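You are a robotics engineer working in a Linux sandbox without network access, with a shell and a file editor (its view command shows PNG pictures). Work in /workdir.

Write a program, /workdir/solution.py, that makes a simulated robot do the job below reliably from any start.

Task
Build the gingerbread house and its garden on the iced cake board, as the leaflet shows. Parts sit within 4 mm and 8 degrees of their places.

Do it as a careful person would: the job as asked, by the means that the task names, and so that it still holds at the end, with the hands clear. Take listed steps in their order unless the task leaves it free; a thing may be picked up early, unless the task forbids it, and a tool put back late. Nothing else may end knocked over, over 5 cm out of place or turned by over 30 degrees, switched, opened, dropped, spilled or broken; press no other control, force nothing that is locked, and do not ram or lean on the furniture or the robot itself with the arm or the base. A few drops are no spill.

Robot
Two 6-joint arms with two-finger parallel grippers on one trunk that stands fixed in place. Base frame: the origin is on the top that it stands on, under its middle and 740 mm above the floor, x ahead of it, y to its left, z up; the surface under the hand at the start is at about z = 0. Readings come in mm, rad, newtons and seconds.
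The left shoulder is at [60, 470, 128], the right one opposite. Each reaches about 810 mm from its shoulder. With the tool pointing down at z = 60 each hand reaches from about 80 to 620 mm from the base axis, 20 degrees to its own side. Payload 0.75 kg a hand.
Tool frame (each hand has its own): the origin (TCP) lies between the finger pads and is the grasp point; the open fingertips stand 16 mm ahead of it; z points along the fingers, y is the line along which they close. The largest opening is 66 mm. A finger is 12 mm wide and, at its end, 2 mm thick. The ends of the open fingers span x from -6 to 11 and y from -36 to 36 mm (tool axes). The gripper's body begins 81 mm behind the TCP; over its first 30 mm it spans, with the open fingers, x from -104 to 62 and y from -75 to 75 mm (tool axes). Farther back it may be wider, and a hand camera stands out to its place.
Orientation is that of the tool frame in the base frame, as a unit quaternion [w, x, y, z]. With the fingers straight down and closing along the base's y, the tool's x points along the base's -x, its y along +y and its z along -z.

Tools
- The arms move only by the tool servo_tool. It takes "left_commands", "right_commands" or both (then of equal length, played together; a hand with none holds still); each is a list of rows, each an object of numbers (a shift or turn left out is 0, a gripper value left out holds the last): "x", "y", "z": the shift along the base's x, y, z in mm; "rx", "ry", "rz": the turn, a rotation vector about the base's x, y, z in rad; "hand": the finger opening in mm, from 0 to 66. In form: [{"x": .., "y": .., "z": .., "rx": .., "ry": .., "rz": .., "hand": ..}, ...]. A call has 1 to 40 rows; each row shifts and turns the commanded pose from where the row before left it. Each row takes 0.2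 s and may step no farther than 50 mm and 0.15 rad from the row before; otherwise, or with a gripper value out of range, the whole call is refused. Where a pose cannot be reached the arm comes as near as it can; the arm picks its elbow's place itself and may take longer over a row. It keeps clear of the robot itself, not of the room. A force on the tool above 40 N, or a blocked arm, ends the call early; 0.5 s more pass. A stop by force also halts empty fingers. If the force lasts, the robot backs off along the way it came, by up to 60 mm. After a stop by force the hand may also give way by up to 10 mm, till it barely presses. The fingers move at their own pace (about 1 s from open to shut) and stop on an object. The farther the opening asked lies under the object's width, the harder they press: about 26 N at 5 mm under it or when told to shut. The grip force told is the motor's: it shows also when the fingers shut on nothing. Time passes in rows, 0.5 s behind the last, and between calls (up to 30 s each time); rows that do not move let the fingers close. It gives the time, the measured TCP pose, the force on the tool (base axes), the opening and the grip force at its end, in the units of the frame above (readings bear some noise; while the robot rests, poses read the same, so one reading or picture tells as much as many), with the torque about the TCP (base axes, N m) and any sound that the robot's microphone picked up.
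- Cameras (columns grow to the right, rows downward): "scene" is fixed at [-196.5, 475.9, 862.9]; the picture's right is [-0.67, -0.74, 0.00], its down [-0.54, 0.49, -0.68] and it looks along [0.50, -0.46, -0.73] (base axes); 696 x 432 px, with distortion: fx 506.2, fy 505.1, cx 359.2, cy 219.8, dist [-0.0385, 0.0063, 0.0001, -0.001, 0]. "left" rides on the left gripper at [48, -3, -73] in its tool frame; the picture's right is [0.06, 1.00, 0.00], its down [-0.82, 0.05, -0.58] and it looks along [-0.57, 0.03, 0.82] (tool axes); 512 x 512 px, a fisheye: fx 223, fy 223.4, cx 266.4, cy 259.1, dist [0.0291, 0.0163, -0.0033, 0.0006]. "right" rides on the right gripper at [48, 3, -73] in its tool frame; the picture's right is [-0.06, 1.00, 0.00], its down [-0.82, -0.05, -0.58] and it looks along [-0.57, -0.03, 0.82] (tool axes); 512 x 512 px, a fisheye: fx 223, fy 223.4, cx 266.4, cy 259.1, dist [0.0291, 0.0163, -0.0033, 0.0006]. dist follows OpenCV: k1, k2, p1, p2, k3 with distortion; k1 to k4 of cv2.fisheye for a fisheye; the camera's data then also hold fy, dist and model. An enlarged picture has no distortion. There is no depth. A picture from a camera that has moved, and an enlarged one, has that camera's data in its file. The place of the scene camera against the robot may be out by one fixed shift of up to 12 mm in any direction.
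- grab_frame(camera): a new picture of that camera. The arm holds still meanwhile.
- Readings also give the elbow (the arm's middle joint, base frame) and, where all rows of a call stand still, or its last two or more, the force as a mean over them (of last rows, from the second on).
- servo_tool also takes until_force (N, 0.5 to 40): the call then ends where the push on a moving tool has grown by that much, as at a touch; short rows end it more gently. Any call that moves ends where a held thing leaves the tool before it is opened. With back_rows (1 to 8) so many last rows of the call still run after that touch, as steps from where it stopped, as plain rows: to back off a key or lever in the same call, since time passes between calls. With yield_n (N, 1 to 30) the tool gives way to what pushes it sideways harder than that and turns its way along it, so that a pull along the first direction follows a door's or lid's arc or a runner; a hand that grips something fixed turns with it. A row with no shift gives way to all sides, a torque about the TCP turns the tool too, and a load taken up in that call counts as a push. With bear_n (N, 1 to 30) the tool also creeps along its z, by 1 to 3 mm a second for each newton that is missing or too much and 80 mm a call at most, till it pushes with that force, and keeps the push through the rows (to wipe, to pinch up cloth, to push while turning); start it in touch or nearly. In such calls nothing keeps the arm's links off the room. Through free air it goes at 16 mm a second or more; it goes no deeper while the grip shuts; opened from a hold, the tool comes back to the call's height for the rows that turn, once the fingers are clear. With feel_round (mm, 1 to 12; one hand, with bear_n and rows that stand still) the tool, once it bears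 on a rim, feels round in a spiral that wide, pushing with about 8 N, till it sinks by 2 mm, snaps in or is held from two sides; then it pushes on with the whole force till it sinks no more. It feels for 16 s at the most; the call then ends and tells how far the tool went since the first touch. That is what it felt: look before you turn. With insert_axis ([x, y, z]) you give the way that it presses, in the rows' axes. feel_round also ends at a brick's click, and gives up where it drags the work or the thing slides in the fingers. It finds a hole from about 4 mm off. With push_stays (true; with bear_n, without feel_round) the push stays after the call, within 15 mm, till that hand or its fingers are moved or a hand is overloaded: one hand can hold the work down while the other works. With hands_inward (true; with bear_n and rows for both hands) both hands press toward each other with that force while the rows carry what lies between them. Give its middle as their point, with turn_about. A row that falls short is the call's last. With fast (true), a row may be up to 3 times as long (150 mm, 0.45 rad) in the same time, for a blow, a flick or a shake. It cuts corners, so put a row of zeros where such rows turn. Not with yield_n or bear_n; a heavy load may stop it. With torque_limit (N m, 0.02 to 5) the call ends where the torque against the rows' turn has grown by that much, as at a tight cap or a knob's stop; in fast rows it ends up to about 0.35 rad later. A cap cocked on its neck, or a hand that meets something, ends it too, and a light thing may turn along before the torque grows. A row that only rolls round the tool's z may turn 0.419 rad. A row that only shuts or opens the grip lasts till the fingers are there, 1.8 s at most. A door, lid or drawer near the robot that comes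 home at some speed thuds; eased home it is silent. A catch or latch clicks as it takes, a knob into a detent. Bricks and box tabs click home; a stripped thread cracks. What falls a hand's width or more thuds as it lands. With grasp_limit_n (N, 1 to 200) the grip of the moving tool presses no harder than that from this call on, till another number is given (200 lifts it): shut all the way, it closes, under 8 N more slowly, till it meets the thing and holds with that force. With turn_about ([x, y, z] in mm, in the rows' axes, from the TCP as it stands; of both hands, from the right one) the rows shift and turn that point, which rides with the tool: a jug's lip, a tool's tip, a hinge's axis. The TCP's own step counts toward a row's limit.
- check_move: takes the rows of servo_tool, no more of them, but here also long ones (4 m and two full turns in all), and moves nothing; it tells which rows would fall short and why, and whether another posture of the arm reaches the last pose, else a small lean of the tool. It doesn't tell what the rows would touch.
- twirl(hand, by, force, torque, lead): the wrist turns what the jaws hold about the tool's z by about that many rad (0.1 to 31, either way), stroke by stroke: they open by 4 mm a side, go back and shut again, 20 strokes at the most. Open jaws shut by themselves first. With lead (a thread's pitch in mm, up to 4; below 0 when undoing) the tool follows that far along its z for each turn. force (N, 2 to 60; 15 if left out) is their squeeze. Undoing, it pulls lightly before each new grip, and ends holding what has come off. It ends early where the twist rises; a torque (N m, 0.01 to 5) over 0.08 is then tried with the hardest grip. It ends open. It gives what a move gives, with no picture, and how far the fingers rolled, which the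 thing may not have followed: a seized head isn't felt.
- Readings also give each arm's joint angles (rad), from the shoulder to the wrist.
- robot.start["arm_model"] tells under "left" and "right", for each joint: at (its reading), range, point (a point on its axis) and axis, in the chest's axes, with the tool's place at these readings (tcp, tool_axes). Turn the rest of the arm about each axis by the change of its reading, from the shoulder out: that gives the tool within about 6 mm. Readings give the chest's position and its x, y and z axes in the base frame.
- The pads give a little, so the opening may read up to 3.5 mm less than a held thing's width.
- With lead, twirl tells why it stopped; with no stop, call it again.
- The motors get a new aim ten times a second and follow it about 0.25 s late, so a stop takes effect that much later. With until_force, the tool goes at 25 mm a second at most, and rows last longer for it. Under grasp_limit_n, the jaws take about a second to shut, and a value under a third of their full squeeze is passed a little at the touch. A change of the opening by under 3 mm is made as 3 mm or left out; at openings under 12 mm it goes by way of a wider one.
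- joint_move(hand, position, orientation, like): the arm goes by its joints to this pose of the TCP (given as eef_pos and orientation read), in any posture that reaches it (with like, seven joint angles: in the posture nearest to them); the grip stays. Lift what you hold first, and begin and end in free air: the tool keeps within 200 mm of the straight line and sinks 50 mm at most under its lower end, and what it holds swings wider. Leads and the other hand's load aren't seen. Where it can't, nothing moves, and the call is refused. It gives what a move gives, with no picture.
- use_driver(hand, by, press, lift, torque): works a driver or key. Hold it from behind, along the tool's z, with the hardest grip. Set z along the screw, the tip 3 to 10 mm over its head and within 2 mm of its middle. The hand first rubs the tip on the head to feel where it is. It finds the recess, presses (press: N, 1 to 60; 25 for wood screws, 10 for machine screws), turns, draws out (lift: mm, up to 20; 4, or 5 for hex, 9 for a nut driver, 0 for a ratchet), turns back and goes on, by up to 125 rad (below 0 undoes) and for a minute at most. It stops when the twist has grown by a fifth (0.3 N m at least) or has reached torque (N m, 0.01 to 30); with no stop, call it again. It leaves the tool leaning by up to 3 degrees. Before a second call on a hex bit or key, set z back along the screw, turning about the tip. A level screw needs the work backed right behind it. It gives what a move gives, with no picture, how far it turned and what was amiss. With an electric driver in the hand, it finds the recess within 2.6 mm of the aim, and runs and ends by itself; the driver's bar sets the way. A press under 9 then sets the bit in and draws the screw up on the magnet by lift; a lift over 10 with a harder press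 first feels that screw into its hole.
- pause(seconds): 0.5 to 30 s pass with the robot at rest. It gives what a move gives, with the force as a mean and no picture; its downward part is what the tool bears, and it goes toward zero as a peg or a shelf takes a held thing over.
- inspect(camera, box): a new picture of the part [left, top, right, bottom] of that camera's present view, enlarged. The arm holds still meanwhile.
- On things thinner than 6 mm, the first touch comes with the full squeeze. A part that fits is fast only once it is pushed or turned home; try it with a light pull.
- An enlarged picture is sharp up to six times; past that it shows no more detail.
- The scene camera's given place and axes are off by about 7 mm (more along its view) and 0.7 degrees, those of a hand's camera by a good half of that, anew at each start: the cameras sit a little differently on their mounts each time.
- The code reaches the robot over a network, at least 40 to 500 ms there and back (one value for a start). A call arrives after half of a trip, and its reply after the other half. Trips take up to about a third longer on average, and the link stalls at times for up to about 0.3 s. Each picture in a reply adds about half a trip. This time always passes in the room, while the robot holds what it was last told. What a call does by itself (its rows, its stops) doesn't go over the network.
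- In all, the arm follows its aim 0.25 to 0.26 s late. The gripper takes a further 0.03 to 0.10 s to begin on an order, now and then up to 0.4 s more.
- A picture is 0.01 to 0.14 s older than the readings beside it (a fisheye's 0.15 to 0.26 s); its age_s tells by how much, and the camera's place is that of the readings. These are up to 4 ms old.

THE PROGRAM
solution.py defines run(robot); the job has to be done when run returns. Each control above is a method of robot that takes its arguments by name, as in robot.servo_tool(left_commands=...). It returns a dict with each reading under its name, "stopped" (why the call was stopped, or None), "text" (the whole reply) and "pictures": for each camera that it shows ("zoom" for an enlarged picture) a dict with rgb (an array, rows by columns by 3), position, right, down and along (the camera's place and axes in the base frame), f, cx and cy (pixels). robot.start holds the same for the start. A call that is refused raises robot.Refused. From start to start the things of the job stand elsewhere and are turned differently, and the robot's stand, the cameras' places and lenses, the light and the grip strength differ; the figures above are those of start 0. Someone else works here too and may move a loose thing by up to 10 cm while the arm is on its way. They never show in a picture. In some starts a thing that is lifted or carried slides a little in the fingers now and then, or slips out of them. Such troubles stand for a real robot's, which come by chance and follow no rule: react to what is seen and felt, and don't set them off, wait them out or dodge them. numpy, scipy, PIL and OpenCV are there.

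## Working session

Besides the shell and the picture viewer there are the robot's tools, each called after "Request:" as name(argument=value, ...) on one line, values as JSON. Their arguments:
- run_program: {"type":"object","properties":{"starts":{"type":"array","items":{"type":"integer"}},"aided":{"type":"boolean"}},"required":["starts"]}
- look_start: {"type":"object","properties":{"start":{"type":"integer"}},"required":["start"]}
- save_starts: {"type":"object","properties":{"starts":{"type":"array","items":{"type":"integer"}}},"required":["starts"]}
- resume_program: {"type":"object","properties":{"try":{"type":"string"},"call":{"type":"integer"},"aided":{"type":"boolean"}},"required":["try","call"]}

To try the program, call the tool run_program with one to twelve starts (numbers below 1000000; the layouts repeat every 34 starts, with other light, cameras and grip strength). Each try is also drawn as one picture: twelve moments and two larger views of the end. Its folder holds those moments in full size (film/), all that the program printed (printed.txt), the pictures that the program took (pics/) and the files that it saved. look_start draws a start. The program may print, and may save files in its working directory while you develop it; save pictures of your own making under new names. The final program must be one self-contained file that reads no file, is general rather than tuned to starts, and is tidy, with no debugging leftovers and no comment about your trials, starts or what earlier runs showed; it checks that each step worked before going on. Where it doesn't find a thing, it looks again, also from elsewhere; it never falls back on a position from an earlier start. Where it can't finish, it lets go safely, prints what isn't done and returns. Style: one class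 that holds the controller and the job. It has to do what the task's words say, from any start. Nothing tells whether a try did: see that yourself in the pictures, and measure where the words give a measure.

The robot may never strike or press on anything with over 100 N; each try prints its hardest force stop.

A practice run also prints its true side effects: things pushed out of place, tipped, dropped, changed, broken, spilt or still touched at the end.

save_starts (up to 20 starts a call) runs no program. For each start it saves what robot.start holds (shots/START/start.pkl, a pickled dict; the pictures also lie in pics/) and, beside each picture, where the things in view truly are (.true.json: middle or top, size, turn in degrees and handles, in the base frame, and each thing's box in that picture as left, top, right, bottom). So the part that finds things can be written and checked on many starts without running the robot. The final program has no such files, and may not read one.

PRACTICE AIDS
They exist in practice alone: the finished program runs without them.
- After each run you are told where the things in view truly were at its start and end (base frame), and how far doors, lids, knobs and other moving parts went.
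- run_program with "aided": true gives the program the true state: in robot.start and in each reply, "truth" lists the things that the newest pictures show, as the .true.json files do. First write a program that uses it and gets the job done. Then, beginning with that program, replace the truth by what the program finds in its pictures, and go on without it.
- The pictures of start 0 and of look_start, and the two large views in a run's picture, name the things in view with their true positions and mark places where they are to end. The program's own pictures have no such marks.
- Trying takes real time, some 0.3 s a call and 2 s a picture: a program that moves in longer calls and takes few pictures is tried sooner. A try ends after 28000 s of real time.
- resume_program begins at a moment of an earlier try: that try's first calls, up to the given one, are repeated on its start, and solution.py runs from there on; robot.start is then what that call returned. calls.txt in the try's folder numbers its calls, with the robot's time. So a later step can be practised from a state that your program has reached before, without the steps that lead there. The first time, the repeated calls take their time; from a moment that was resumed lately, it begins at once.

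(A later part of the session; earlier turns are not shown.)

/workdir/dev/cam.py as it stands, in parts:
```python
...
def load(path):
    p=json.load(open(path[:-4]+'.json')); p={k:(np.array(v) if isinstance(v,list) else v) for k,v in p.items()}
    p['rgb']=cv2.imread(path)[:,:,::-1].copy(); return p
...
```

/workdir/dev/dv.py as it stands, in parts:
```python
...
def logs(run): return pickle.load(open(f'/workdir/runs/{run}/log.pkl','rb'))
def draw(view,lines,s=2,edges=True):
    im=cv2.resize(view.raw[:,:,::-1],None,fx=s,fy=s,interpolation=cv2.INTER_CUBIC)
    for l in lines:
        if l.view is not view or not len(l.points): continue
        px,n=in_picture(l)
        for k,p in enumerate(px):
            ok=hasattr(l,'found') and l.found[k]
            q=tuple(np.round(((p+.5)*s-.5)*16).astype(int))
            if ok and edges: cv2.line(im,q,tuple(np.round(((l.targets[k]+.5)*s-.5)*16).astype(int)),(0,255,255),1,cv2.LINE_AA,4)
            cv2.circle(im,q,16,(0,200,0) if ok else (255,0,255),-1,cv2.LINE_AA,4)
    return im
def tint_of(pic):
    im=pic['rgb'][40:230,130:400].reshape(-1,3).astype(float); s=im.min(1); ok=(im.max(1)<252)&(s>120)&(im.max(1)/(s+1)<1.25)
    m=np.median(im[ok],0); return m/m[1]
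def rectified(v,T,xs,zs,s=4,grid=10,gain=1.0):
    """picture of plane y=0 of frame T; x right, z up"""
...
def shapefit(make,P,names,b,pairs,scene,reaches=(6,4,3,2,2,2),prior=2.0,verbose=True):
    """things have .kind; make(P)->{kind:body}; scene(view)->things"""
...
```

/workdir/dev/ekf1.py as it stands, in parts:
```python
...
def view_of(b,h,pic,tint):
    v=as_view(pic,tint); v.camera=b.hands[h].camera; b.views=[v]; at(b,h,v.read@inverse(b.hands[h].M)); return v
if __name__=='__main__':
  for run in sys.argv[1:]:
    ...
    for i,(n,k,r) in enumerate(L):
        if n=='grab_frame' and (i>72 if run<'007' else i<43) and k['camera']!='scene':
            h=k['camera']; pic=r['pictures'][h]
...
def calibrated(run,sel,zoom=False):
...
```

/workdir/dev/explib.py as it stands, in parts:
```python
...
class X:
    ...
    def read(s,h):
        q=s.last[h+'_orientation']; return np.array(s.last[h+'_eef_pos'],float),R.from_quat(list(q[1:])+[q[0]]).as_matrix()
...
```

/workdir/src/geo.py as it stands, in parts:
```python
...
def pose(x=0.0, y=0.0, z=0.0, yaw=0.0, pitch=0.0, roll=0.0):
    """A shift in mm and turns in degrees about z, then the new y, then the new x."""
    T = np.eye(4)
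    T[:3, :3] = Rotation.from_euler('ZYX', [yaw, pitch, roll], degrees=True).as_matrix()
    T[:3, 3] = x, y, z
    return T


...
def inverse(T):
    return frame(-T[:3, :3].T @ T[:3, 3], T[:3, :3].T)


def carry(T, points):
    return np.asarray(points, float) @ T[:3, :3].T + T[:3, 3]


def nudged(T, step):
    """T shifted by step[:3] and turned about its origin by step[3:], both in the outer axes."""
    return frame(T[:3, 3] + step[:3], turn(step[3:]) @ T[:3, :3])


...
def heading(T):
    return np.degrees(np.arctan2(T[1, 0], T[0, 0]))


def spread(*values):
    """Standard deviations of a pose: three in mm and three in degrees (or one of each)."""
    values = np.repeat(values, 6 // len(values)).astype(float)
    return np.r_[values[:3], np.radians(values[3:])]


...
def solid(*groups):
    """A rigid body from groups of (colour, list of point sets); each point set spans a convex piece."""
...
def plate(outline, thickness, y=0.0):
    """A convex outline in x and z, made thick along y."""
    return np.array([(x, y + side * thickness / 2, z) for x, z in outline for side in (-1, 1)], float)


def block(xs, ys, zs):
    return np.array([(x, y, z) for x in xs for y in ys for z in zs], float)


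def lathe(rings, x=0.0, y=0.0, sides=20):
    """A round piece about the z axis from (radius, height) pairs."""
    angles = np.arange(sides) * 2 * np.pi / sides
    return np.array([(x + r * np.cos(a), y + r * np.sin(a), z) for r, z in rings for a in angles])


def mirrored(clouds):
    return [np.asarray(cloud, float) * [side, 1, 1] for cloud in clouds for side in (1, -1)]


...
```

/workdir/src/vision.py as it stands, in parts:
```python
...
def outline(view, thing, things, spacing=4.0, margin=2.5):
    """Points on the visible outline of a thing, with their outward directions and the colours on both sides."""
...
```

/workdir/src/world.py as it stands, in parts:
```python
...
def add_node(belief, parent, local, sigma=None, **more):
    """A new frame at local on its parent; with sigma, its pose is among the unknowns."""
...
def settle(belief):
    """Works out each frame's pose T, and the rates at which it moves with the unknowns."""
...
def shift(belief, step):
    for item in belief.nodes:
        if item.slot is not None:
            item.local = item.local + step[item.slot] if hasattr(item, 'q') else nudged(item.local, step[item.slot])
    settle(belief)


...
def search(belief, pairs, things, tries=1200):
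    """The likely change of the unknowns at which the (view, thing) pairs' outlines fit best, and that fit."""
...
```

View /workdir/tmp/a.png

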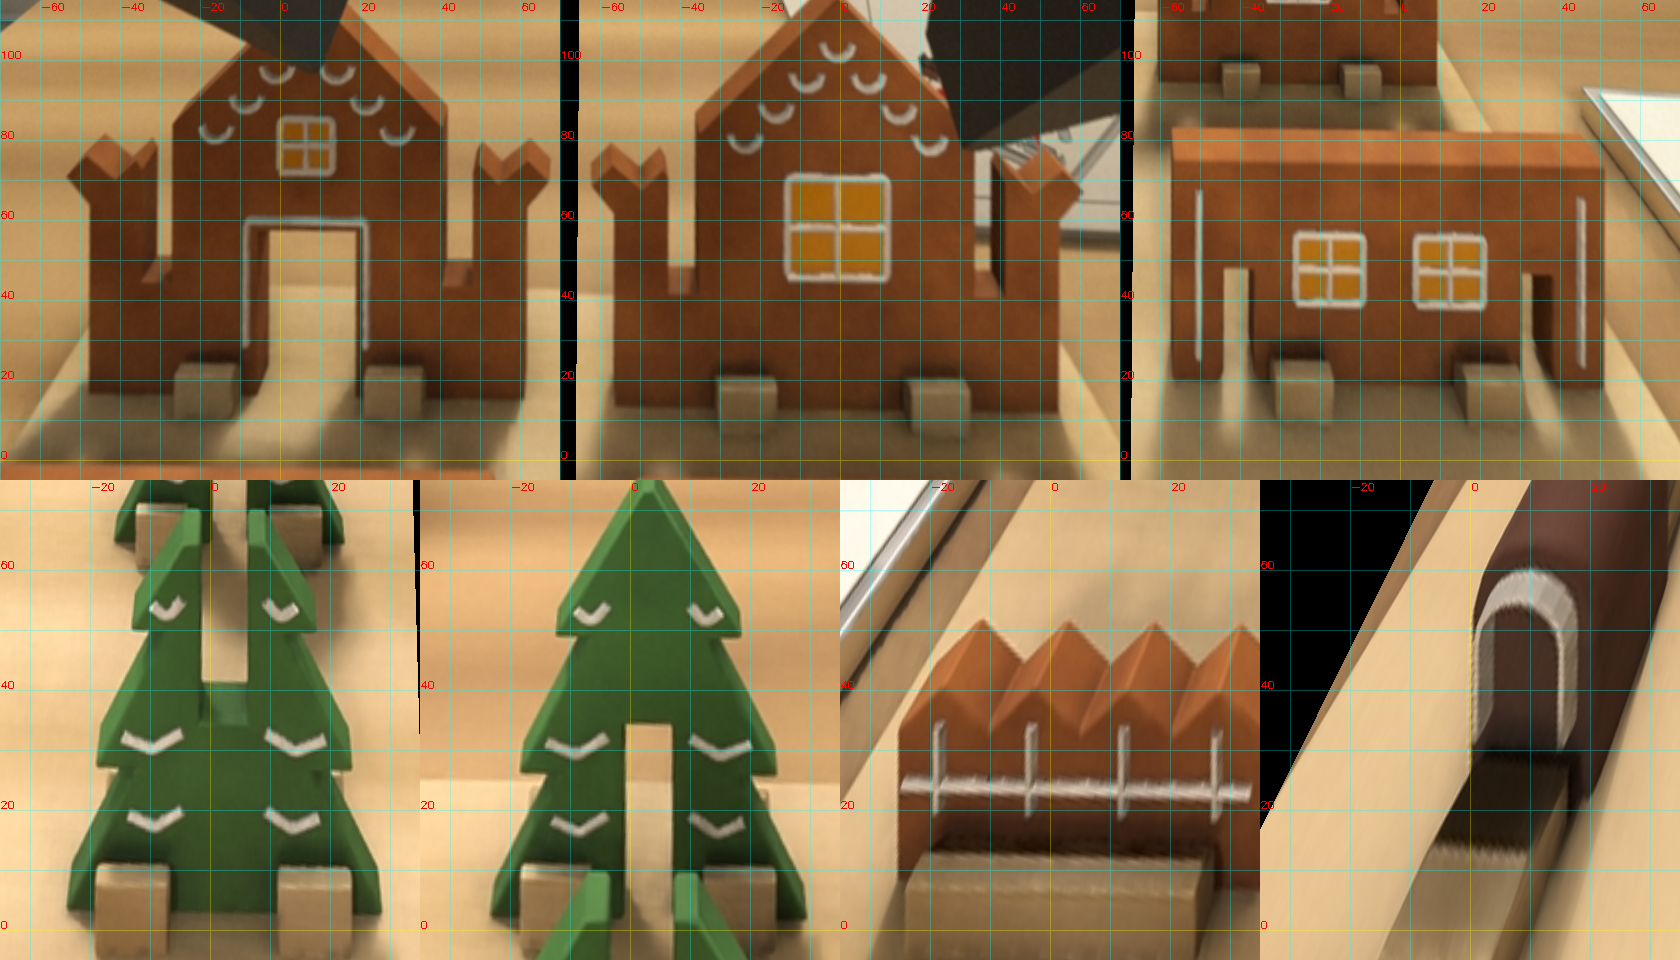

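```bash
cd /workdir/dev; cat > t.py <<'EOF'
from ekf1 import *
ims=[]
for run,idx in (('006_start17',(41,47,53,59)),('006_start19',(47,59,25,28)),('006_start2',(41,47,59,28))):
    L=logs(run); ims+=[cv2.resize(L[i][2]['pictures']['zoom']['rgb'][:,:,::-1],(384,384),interpolation=cv2.INTER_AREA) for i in idx]
cv2.imwrite('../tmp/a.png',np.vstack([np.hstack(ims[k:k+4]) for k in (0,4,8)]))
EOF
python t.py; ls ../runs/005_start0/pics | grep png | tr '\n' ' '
```

```text
000_left.png 000_right.png 000_scene.png 002_right.png 003_zoom.png 007_right.png 008_zoom.png 009_zoom.png 010_zoom.png 011_zoom.png 012_zoom.png 017_right.png 018_zoom.png 019_zoom.png 020_zoom.png 021_zoom.png 022_zoom.png 026_right.png 027_zoom.png 028_zoom.png 029_zoom.png 030_zoom.png 031_zoom.png 035_right.png 036_zoom.png 037_zoom.png 038_zoom.png 039_zoom.png 040_zoom.png 047_left.png 048_zoom.png 049_zoom.png 050_zoom.png 051_zoom.png 052_zoom.png 057_left.png 058_zoom.png 059_zoom.png 060_zoom.png 061_zoom.png 062_zoom.png 068_left.png 069_zoom.png 071_left.png 072_zoom.png 075_left.png 076_zoom.png 078_left.png 079_zoom.png 082_left.png 083_zoom.png 087_right.png 088_zoom.png 090_right.png 091_zoom.png 094_right.png 095_zoom.png 097_right.png 098_zoom.png 101_right.png 102_zoom.png 104_right.png 105_zoom.png 
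```

View /workdir/tmp/a.png

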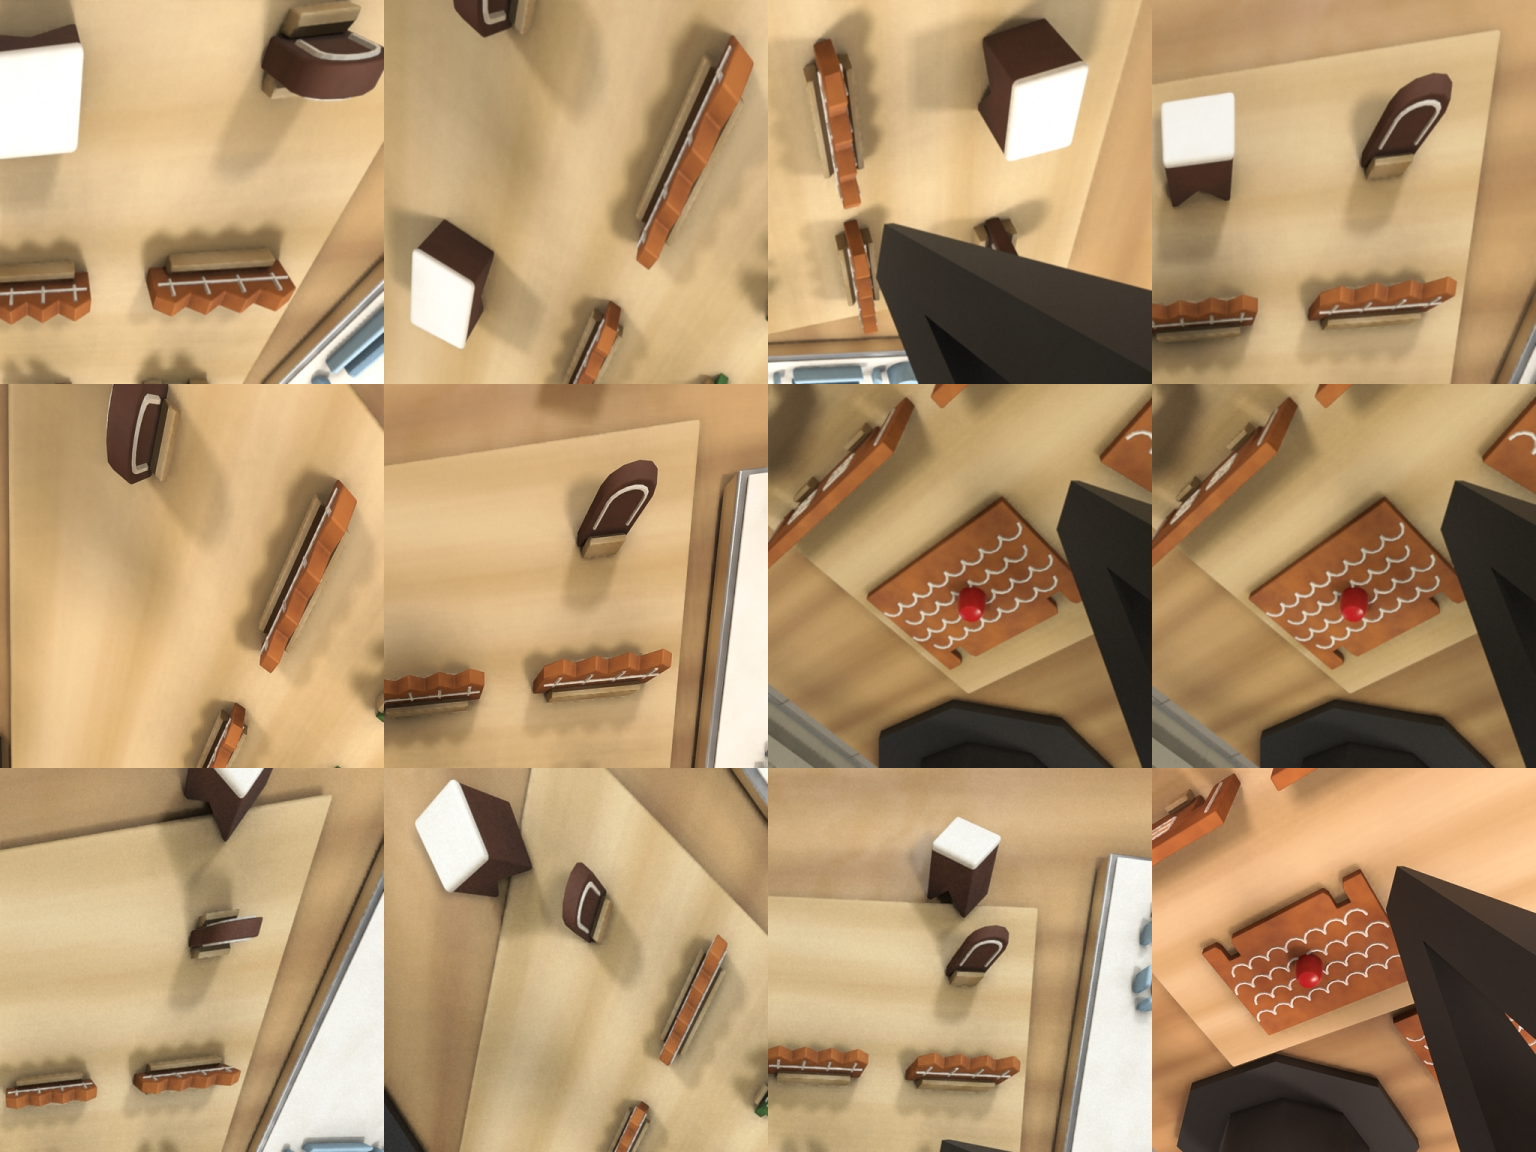

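```bash
cd /workdir/dev; cat > kitp.py <<'EOF'
from ekf1 import *
K0=dict(th=7,gH=108,gw=58,gs=40,gsw=4.3,gsz=30,hx=50,hz=58,h1x=57.5,h1z=65,h2x=64.5,h2z=57.5,h3z=51,dw=14,dh=43,dc=1.5,gc=0.3,
 ww=58,wH=60,ws=40,wsw=4.3,wsz=30,wc=2,wcz=3,
 rw=58,rd=42,rs=40,rsw=4.5,rsd=14,rc=1.5,gr=8,gh=11,gt=17,gtr=4,gy=0,
 t0=26.5,t1=18,z1=24,t2=21.5,t3=12,z2=47,t4=15.5,tH=72,sH=62,tsw=4.25,tsz=32,tsz2=32,tc=1.0,
 fw=32,fv=27,fH=34,ow=12,oH=44,oz=32,
 cr=3.8,cR=12,cH=72,ce=50,lr=14,lz=52,lt=7,sr=2.3,lb=1,
 mx=15,my=10,mH=36,mv=14,mf=1,px=16,py=11,pH=4)
def make(p):
    p=Record(**p); flat=lambda *o:[plate(x,p.th) for x in o]; box=lambda a,b,c,d:[(a,c),(b,c),(b,d),(a,d)]
    sl=lambda x:p.gH-(p.gH-p.hz)*x/p.hx; a,b=p.gs-p.gsw,p.gs+p.gsw
    sides=mirrored(flat(box(a,b,0,p.gsz),[(b,0),(p.gw,0),(p.gw,p.h3z),(p.hx,p.hz),(b,sl(b))],[(p.hx,p.hz),(p.h1x,p.h1z),(p.h2x,p.h2z),(p.gw,p.h3z)]))
    top=lambda z:[(-a,z),(a,z),(a,sl(a)),(0,p.gH),(-a,sl(a))]
    B={'window gable':solid((GINGER,sides+flat(top(0)))),'doorway gable':solid((GINGER,sides+flat(top(p.dh))+mirrored(flat(box(p.dw,a,0,p.dh)))))}
    def notched(w,s,sw,d,c,cz,H):
        a,b=s-sw,s+sw
        return mirrored(flat([(b+c,0),(w,0),(w,d),(b,d),(b,cz)]))+flat([(c-a,0),(a-c,0),(a,cz),(a,d),(-a,d),(-a,cz)],box(-w,w,d,H))
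    B['gingerbread wall']=solid((GINGER,notched(p.ww,p.ws,p.wsw,p.wsz,p.wc,p.wcz,p.wH)))
    B['gingerbread roof']=solid((GINGER,[carry(pose(0,-p.rd,p.th/2,roll=-90),c) for c in notched(p.rw,p.rs,p.rsw,p.rsd,p.rc,2*p.rc,2*p.rd)]),(RED,[lathe([(p.gr,p.th),(p.gr,p.th+p.gh),(p.gtr,p.th+p.gt)],0,p.gy,14)]))
    s=p.tsw; tw=lambda z:p.t4*(p.tH-z)/(p.tH-p.z2)
    tiers=lambda c:[[(s+c,0),(p.t0,0),(p.t1,p.z1),(s,p.z1),(s,c*1.5+.01)],[(s,p.z1),(p.t2,p.z1),(p.t3,p.z2),(s,p.z2)]]
    B['pointed tree biscuit']=solid((GREEN,mirrored(flat(*tiers(p.tc)))+flat(box(-s,s,p.tsz,p.z2),[(-p.t4,p.z2),(p.t4,p.z2),(0,p.tH)])))
    B['split-top tree biscuit']=solid((GREEN,mirrored(flat(*tiers(0),[(s,p.z2),(p.t4,p.z2),(tw(p.sH),p.sH),(s,p.sH)]))+flat(box(-s,s,0,p.tsz2))))
    w=p.fw/2
    B['gingerbread fence']=solid((GINGER,flat(*[[(x,0),(x+w,0),(x+w,p.fv),(x+w/2,p.fH),(x,p.fv)] for x in w*np.arange(-2,2)])))
    B['chocolate door biscuit']=solid((COCOA,flat([(-p.ow,0),(p.ow,0)]+[(p.ow*np.cos(t),p.oz+(p.oH-p.oz)*np.sin(t)) for t in np.linspace(0,np.pi,9)])))
    ring=lambda x,z,t:carry(pose(x,0,z,pitch=-t),lathe([(p.cr,0)],sides=12)); zc=p.cH-p.cr-p.cR
    rings=[ring(0,0,0)]+[ring(p.cR*(1-np.cos(np.radians(t))),zc+p.cR*np.sin(np.radians(t)),-t) for t in range(0,181,30)]+[ring(2*p.cR,p.ce,0)]
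    B['candy cane']=solid((STRIPED,[np.r_[x,y] for x,y in zip(rings,rings[1:])]))
    B['lollipop']=solid((YELLOW,[carry(pose(0,0,p.lz,roll=90),lathe([(p.lr-p.lb,-p.lt/2),(p.lr,-p.lt/2+p.lb),(p.lr,p.lt/2-p.lb),(p.lr-p.lb,p.lt/2)],sides=24))]),(WHITE,[lathe([(p.sr,0),(p.sr,p.lz-p.lr+1)],sides=10)]))
    B['chimney']=solid((COCOA,mirrored([plate([(0,p.mv),(p.mx-p.mf,0),(p.mx,0),(p.mx,p.mH),(0,p.mH)],2*p.my)])),(WHITE,[block((-p.px,p.px),(-p.py,p.py),(p.mH,p.mH+p.pH))]))
    return B
EOF
cat > kitfit.py <<'EOF'
from kitp import *
HOLD={'gable':33,'wall':33,'tree':22,'fence':25,'door':9,'cane':11,'lollipop':10}
def gather(run,calls):
    f='../tmp/b%s.pkl'%run[9:]
    if not os.path.exists(f): pickle.dump(calibrated(run,lambda i:i>72),open(f,'wb'))
    b=pickle.load(open(f,'rb')); L=b.L; out=[]
    for i in calls:
        n,k,r=L[i]
        if n!='inspect' or k['camera']=='scene': continue
        v=view_of(b,k['camera'],r['pictures']['zoom'],b.tint[k['camera']]); v.i=i; v.hand=k['camera']; v.group=max(j for j in range(i) if L[j][0]=='grab_frame')
        v.tool=b.hands[v.hand].tool.T.copy(); out.append(v)
    return L,out
if __name__=='__main__':
  bodies=make(K0); B=Record(P=np.zeros((0,0)),nodes=[],views=[]); pairs=[]; ims=[]
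  fing=[solid((BLACK,[np.r_[block((-2,8.5),(33,35),[15]),block((-19,18),(37,55),[-30])]*[1,s,1]]),(BLACK,[block((-30,31),(36*s,60*s),(-29,-70))])) for s in (1,-1)]
  for run in ('006_start17','006_start19','006_start2'):
    L,views=gather(run,range(3,66) if run!='006_start2' else range(3,15)); things=[]; extra=[]
    tr=[dict(t) for t in L[0][2]['truth'] if 'board' not in t['name']]
    c=[t for t in tr if 'cane' in t['name']][0]['centre']; tr.append(dict(name='lollipop',centre=[290,c[1]+12,0],yaw=-90))
    if run=='006_start17': tr.append(dict(name='chimney',centre=[220,-330,0],yaw=0))
    for t in tr:
        n=t['name']; T=pose(*t['centre'][:2],10 if 'roof' not in n else t['centre'][2]-12,t['yaw']); sg=spread(.5,.5,.3,.5,.5,.7)
        if 'cane' in n: T=T@pose(-12); sg=spread(2,2,.3,3,3,8)
        if n=='lollipop': sg=spread(4,4,.3,3,3,8)
        if n=='chimney': sg=spread(15,15,.3,.3,.3,50)
        things.append(add_node(B,None,T,sg,kind=n,body=bodies[n]))
        for k,w in HOLD.items():
            if k in n: extra.append(Record(T=T,body=solid((OTHER,[block((-w,w),(-9,9) if w not in(10,11) else (-w,w),(0,12.5 if w not in (10,11) else 17))]))))
    for g in sorted({v.group for v in views}):
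        vs=[v for v in views if v.group==g]; tool=add_node(B,None,vs[0].tool,spread(7,1.3)); cam=add_node(B,tool,inverse(vs[0].tool)@vs[0].T); scene=things+extra+[Record(T=tool.T,body=f) for f in fing]
        for v in vs: v.camera=cam; v.scene=scene; B.views.append(v)
        settle(B); ps=[(v,t) for v in vs for t in things if len(outline(v,t,scene).points)>40]
        x,q=search(B,[p for p in ps if p[1].kind not in('chimney','lollipop','candy cane')],scene,3000)
        print(run,g,len(ps),round(q,2),x[tool.slot]*[1,1,1,57,57,57])
        if q>0.5: tool.local=nudged(tool.local,x[tool.slot]); settle(B); pairs+=ps
    for t in things:
        if t.kind in('chimney','lollipop','candy cane'):
            ps=[p for p in pairs if p[1] is t]
            if not ps: continue
            P=B.P.copy(); m=np.zeros(len(P)); m[t.slot]=1; B.P=P*np.outer(m,m); x,q=search(B,ps,scene,4000); B.P=P; shift(B,x); print(t.kind,len(ps),round(q,2),t.T[:3,3],heading(t.T))
  K,lines=shapefit(make,K0,list(K0),B,pairs,lambda v:v.scene,reaches=(10,8,6,4,3,2,2),prior=2)
  pickle.dump(K,open('../tmp/kit.pkl','wb'))
  for v in B.views: cv2.imwrite('../tmp/kf_%d_%d.png'%(B.views.index(v)//36,v.i),draw(v,lines,1))
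EOF
time python kitfit.py
```

```text
006_start17 4 4 0.75 [-3.05  3.15  1.03 -0.21  0.39  0.41]
006_start17 8 6 0.71 [-5.2   0.27  3.95  0.37  0.11  0.77]
006_start17 12 7 0.72 [-1.77  3.52  2.34 -0.12  0.74  0.56]
006_start17 16 6 0.69 [-3.3   3.79  2.86 -0.48  0.51  0.74]
006_start17 20 6 0.68 [-3.94  3.65  2.7  -0.17  0.26  0.59]
006_start17 24 1 0.68 [-2.35 -2.87 -0.13  0.81  0.17  0.12]
006_start17 27 1 0.7 [ 0.02 -0.14  0.98  0.46  0.31  0.75]
006_start17 30 1 0.72 [-0.55  0.83  5.5   0.02 -0.58 -0.09]
006_start17 33 2 0.68 [ 1.22  0.92 -0.81  0.26  0.36  0.49]
006_start17 37 11 0.82 [ 4.07  2.52  2.3  -0.12  0.21  0.67]
006_start17 43 12 0.84 [ 1.89  2.42  1.73 -0.26 -0.38  0.79]
006_start17 49 10 0.82 [ 2.13  3.2   2.5   0.19 -0.58  0.46]
006_start17 55 9 0.88 [ 2.2   4.75  4.08 -0.3  -0.17  0.28]
006_start17 61 14 0.85 [ 1.36  4.46  3.18 -0.26  0.2   0.74]
candy cane 7 0.62 [ 359.34 -436.74    9.94] -89.45982411047618
candy cane 4 0.64 [ 424.7  -436.25   10.  ] -85.30922898422045
lollipop 6 0.51 [ 285.3  -442.35   11.11] -91.96551105204503
chimney 5 0.37 [ 214.71 -347.4    10.15] -82.91029594273125
006_start19 4 5 0.76 [-8.65  3.23 -0.64 -0.66  0.37  0.4 ]
006_start19 8 7 0.71 [-11.11  -1.03   2.23   0.64   0.53   1.  ]
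006_start19 12 6 0.68 [-5.46  2.89  1.06 -0.26  0.88  0.9 ]
006_start19 16 5 0.67 [-8.5   1.96  0.84  0.01  0.54  0.65]
006_start19 20 6 0.71 [-7.27  3.33  0.54 -0.32  1.01  0.75]
006_start19 24 2 0.64 [-11.66  -1.09   3.66   0.46  -0.9    0.28]
006_start19 27 2 0.66 [-12.42  -0.99   2.8    0.28  -0.84   0.13]
006_start19 30 2 0.62 [-8.32 -0.52  4.69  0.44 -0.86  0.29]
006_start19 33 3 0.66 [-7.37  0.25 -1.44  0.55 -0.25  0.61]
006_start19 37 9 0.85 [-1.51  3.51  0.89 -0.37  0.28  0.08]
006_start19 43 11 0.84 [-2.05  3.88  0.14 -0.55  0.28  0.32]
006_start19 49 10 0.85 [-1.48  3.43  0.68 -0.04 -0.29  0.7 ]
006_start19 55 8 0.89 [-1.88  3.5   0.85  0.04  0.29  0.43]
006_start19 61 12 0.83 [-3.54  4.    0.45 -0.13 -0.02  0.79]
candy cane 6 0.63 [ 359.07 -435.35    9.83] -87.89859886221478
candy cane 4 0.56 [ 426.45 -437.38   10.12] -86.34967186511369
lollipop 5 0.65 [ 284.38 -445.46   10.35] -87.95350060573286
006_start2 4 4 0.9 [-2.09  1.96 -0.69  0.11  0.64  0.59]
006_start2 8 7 0.9 [-2.9   2.67  0.89  0.11  0.71  0.53]
006_start2 12 7 0.89 [-3.54  3.2   0.12 -0.37  0.15  0.48]
{'doorway gable': '0.05/0.89', 'gingerbread wall': '0.04/0.89', 'window gable': '0.05/0.97', 'gingerbread roof': '0.04/0.94', 'split-top tree biscuit': '0.07/0.91', 'pointed tree biscuit': '0.06/0.94', 'candy cane': '0.17/0.80', 'lollipop': '0.05/0.74', 'gingerbread fence': '0.08/0.95', 'chimney': '0.05/0.98', 'chocolate door biscuit': '0.03/0.98'}
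th=6.65(0.0) gH=107.94(0.2) gw=57.98(0.1) gs=40.00(0.1) gsw=4.00(0.0) gsz=30.19(0.1) hx=50.88(0.1) hz=57.13(0.1) h1x=58.70(0.1) h1z=63.52(0.1) h2x=64.29(0.1) h2z=57.71(0.1) h3z=49.96(0.1) dw=13.02(0.0) dh=47.83(0.1) dc=1.50(2.0) gc=0.30(2.0) ww=57.77(0.1) wH=59.48(0.1) ws=39.97(0.1) wsw=4.23(0.0) wsz=30.49(0.1) wc=2.03(0.4) wcz=1.49(0.2) rw=57.62(0.1) rd=41.71(0.1) rs=39.96(0.1) rsw=4.83(0.0) rsd=13.92(0.1) rc=1.86(0.1) gr=8.59(0.0) gh=9.71(0.4) gt=16.11(0.2) gtr=6.56(0.2) gy=0.02(0.1) t0=26.70(0.0) t1=14.63(0.1) z1=24.21(0.1) t2=21.62(0.0) t3=9.50(0.1) z2=47.21(0.1) t4=15.61(0.0) tH=73.05(0.1) sH=61.63(0.1) tsw=4.21(0.0) tsz=32.76(0.1) tsz2=31.55(0.1) tc=1.00(2.0) fw=31.94(0.1) fv=25.49(0.1) fH=33.36(0.1) ow=11.83(0.0) oH=43.35(0.3) oz=31.18(0.4) cr=3.92(0.0) cR=11.11(0.0) cH=70.95(0.3) ce=52.26(0.3) lr=13.91(0.0) lz=53.21(0.3) lt=6.76(0.1) sr=2.53(0.0) lb=1.35(0.1) mx=15.73(0.1) my=10.78(0.0) mH=33.95(0.2) mv=13.19(0.3) mf=2.60(0.3) px=16.36(0.1) py=11.34(0.0) pH=2.90(0.1)Traceback (most recent call last):
  File "/workdir/dev/kitfit.py", line 43, in <module>
    for v in B.views: cv2.imwrite('../tmp/kf_%d_%d.png'%(B.views.index(v)//36,v.i),draw(v,lines,1))
                                                         ~~~~~~~~~~~~~^^^
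ValueError: The truth value of an array with more than one element is ambiguous. Use a.any() or a.all()

real	0m33.354s
user	0m43.576s
sys	0m1.051s
```

```bash
cd /workdir/dev; python - <<'EOF'
s=open('kitfit.py').read()
s=s[:s.index("  for v in B.views: cv2.imwrite")]+'''  best={}
  for l in lines:
    c=carry(inverse(l.thing.T),l.view.T[:3,3]); d=np.linalg.norm(c); face=abs(c[2 if 'roof' in l.thing.kind else 1])/d
    sc=face**2*len(l.points)
    best.setdefault(l.thing.kind,[]).append((sc,l,np.sign(c[1])))
  def crop(kind,k,xs,zs,s):
    sc,l,sg=sorted(best[kind],key=lambda t:-t[0])[k]
    T=l.thing.T@(pose(0,0,7,roll=-90) if 'roof' in kind else pose(0,sg*(3.4 if kind!='chimney' else 11)))
    return cv2.resize(rectified(l.view,T,xs,zs,s,grid=5,gain=1.3),(384,384))
  ims=[crop('window gable',0,(25,70),(28,73),8),crop('doorway gable',1,(-70,-25),(28,73),8),crop('gingerbread wall',0,(20,60),(-5,35),9),crop('gingerbread roof',0,(25,60),(-45,-10),10),
       crop('pointed tree biscuit',0,(-20,20),(-4,36),9),crop('pointed tree biscuit',2,(-20,20),(-4,36),9),crop('split-top tree biscuit',0,(-20,20),(27,67),9),crop('chimney',0,(-22,22),(-3,41),8)]
  cv2.imwrite('../tmp/a.png',np.vstack([np.hstack(ims[:4]),np.hstack(ims[4:])]))
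'''
open('kitfit.py','w').write(s)
EOF
python kitfit.py | tail -1 | cut -c1-100
```

```text
th=6.65(0.0) gH=107.94(0.2) gw=57.98(0.1) gs=40.00(0.1) gsw=4.00(0.0) gsz=30.19(0.1) hx=50.88(0.1) h
```

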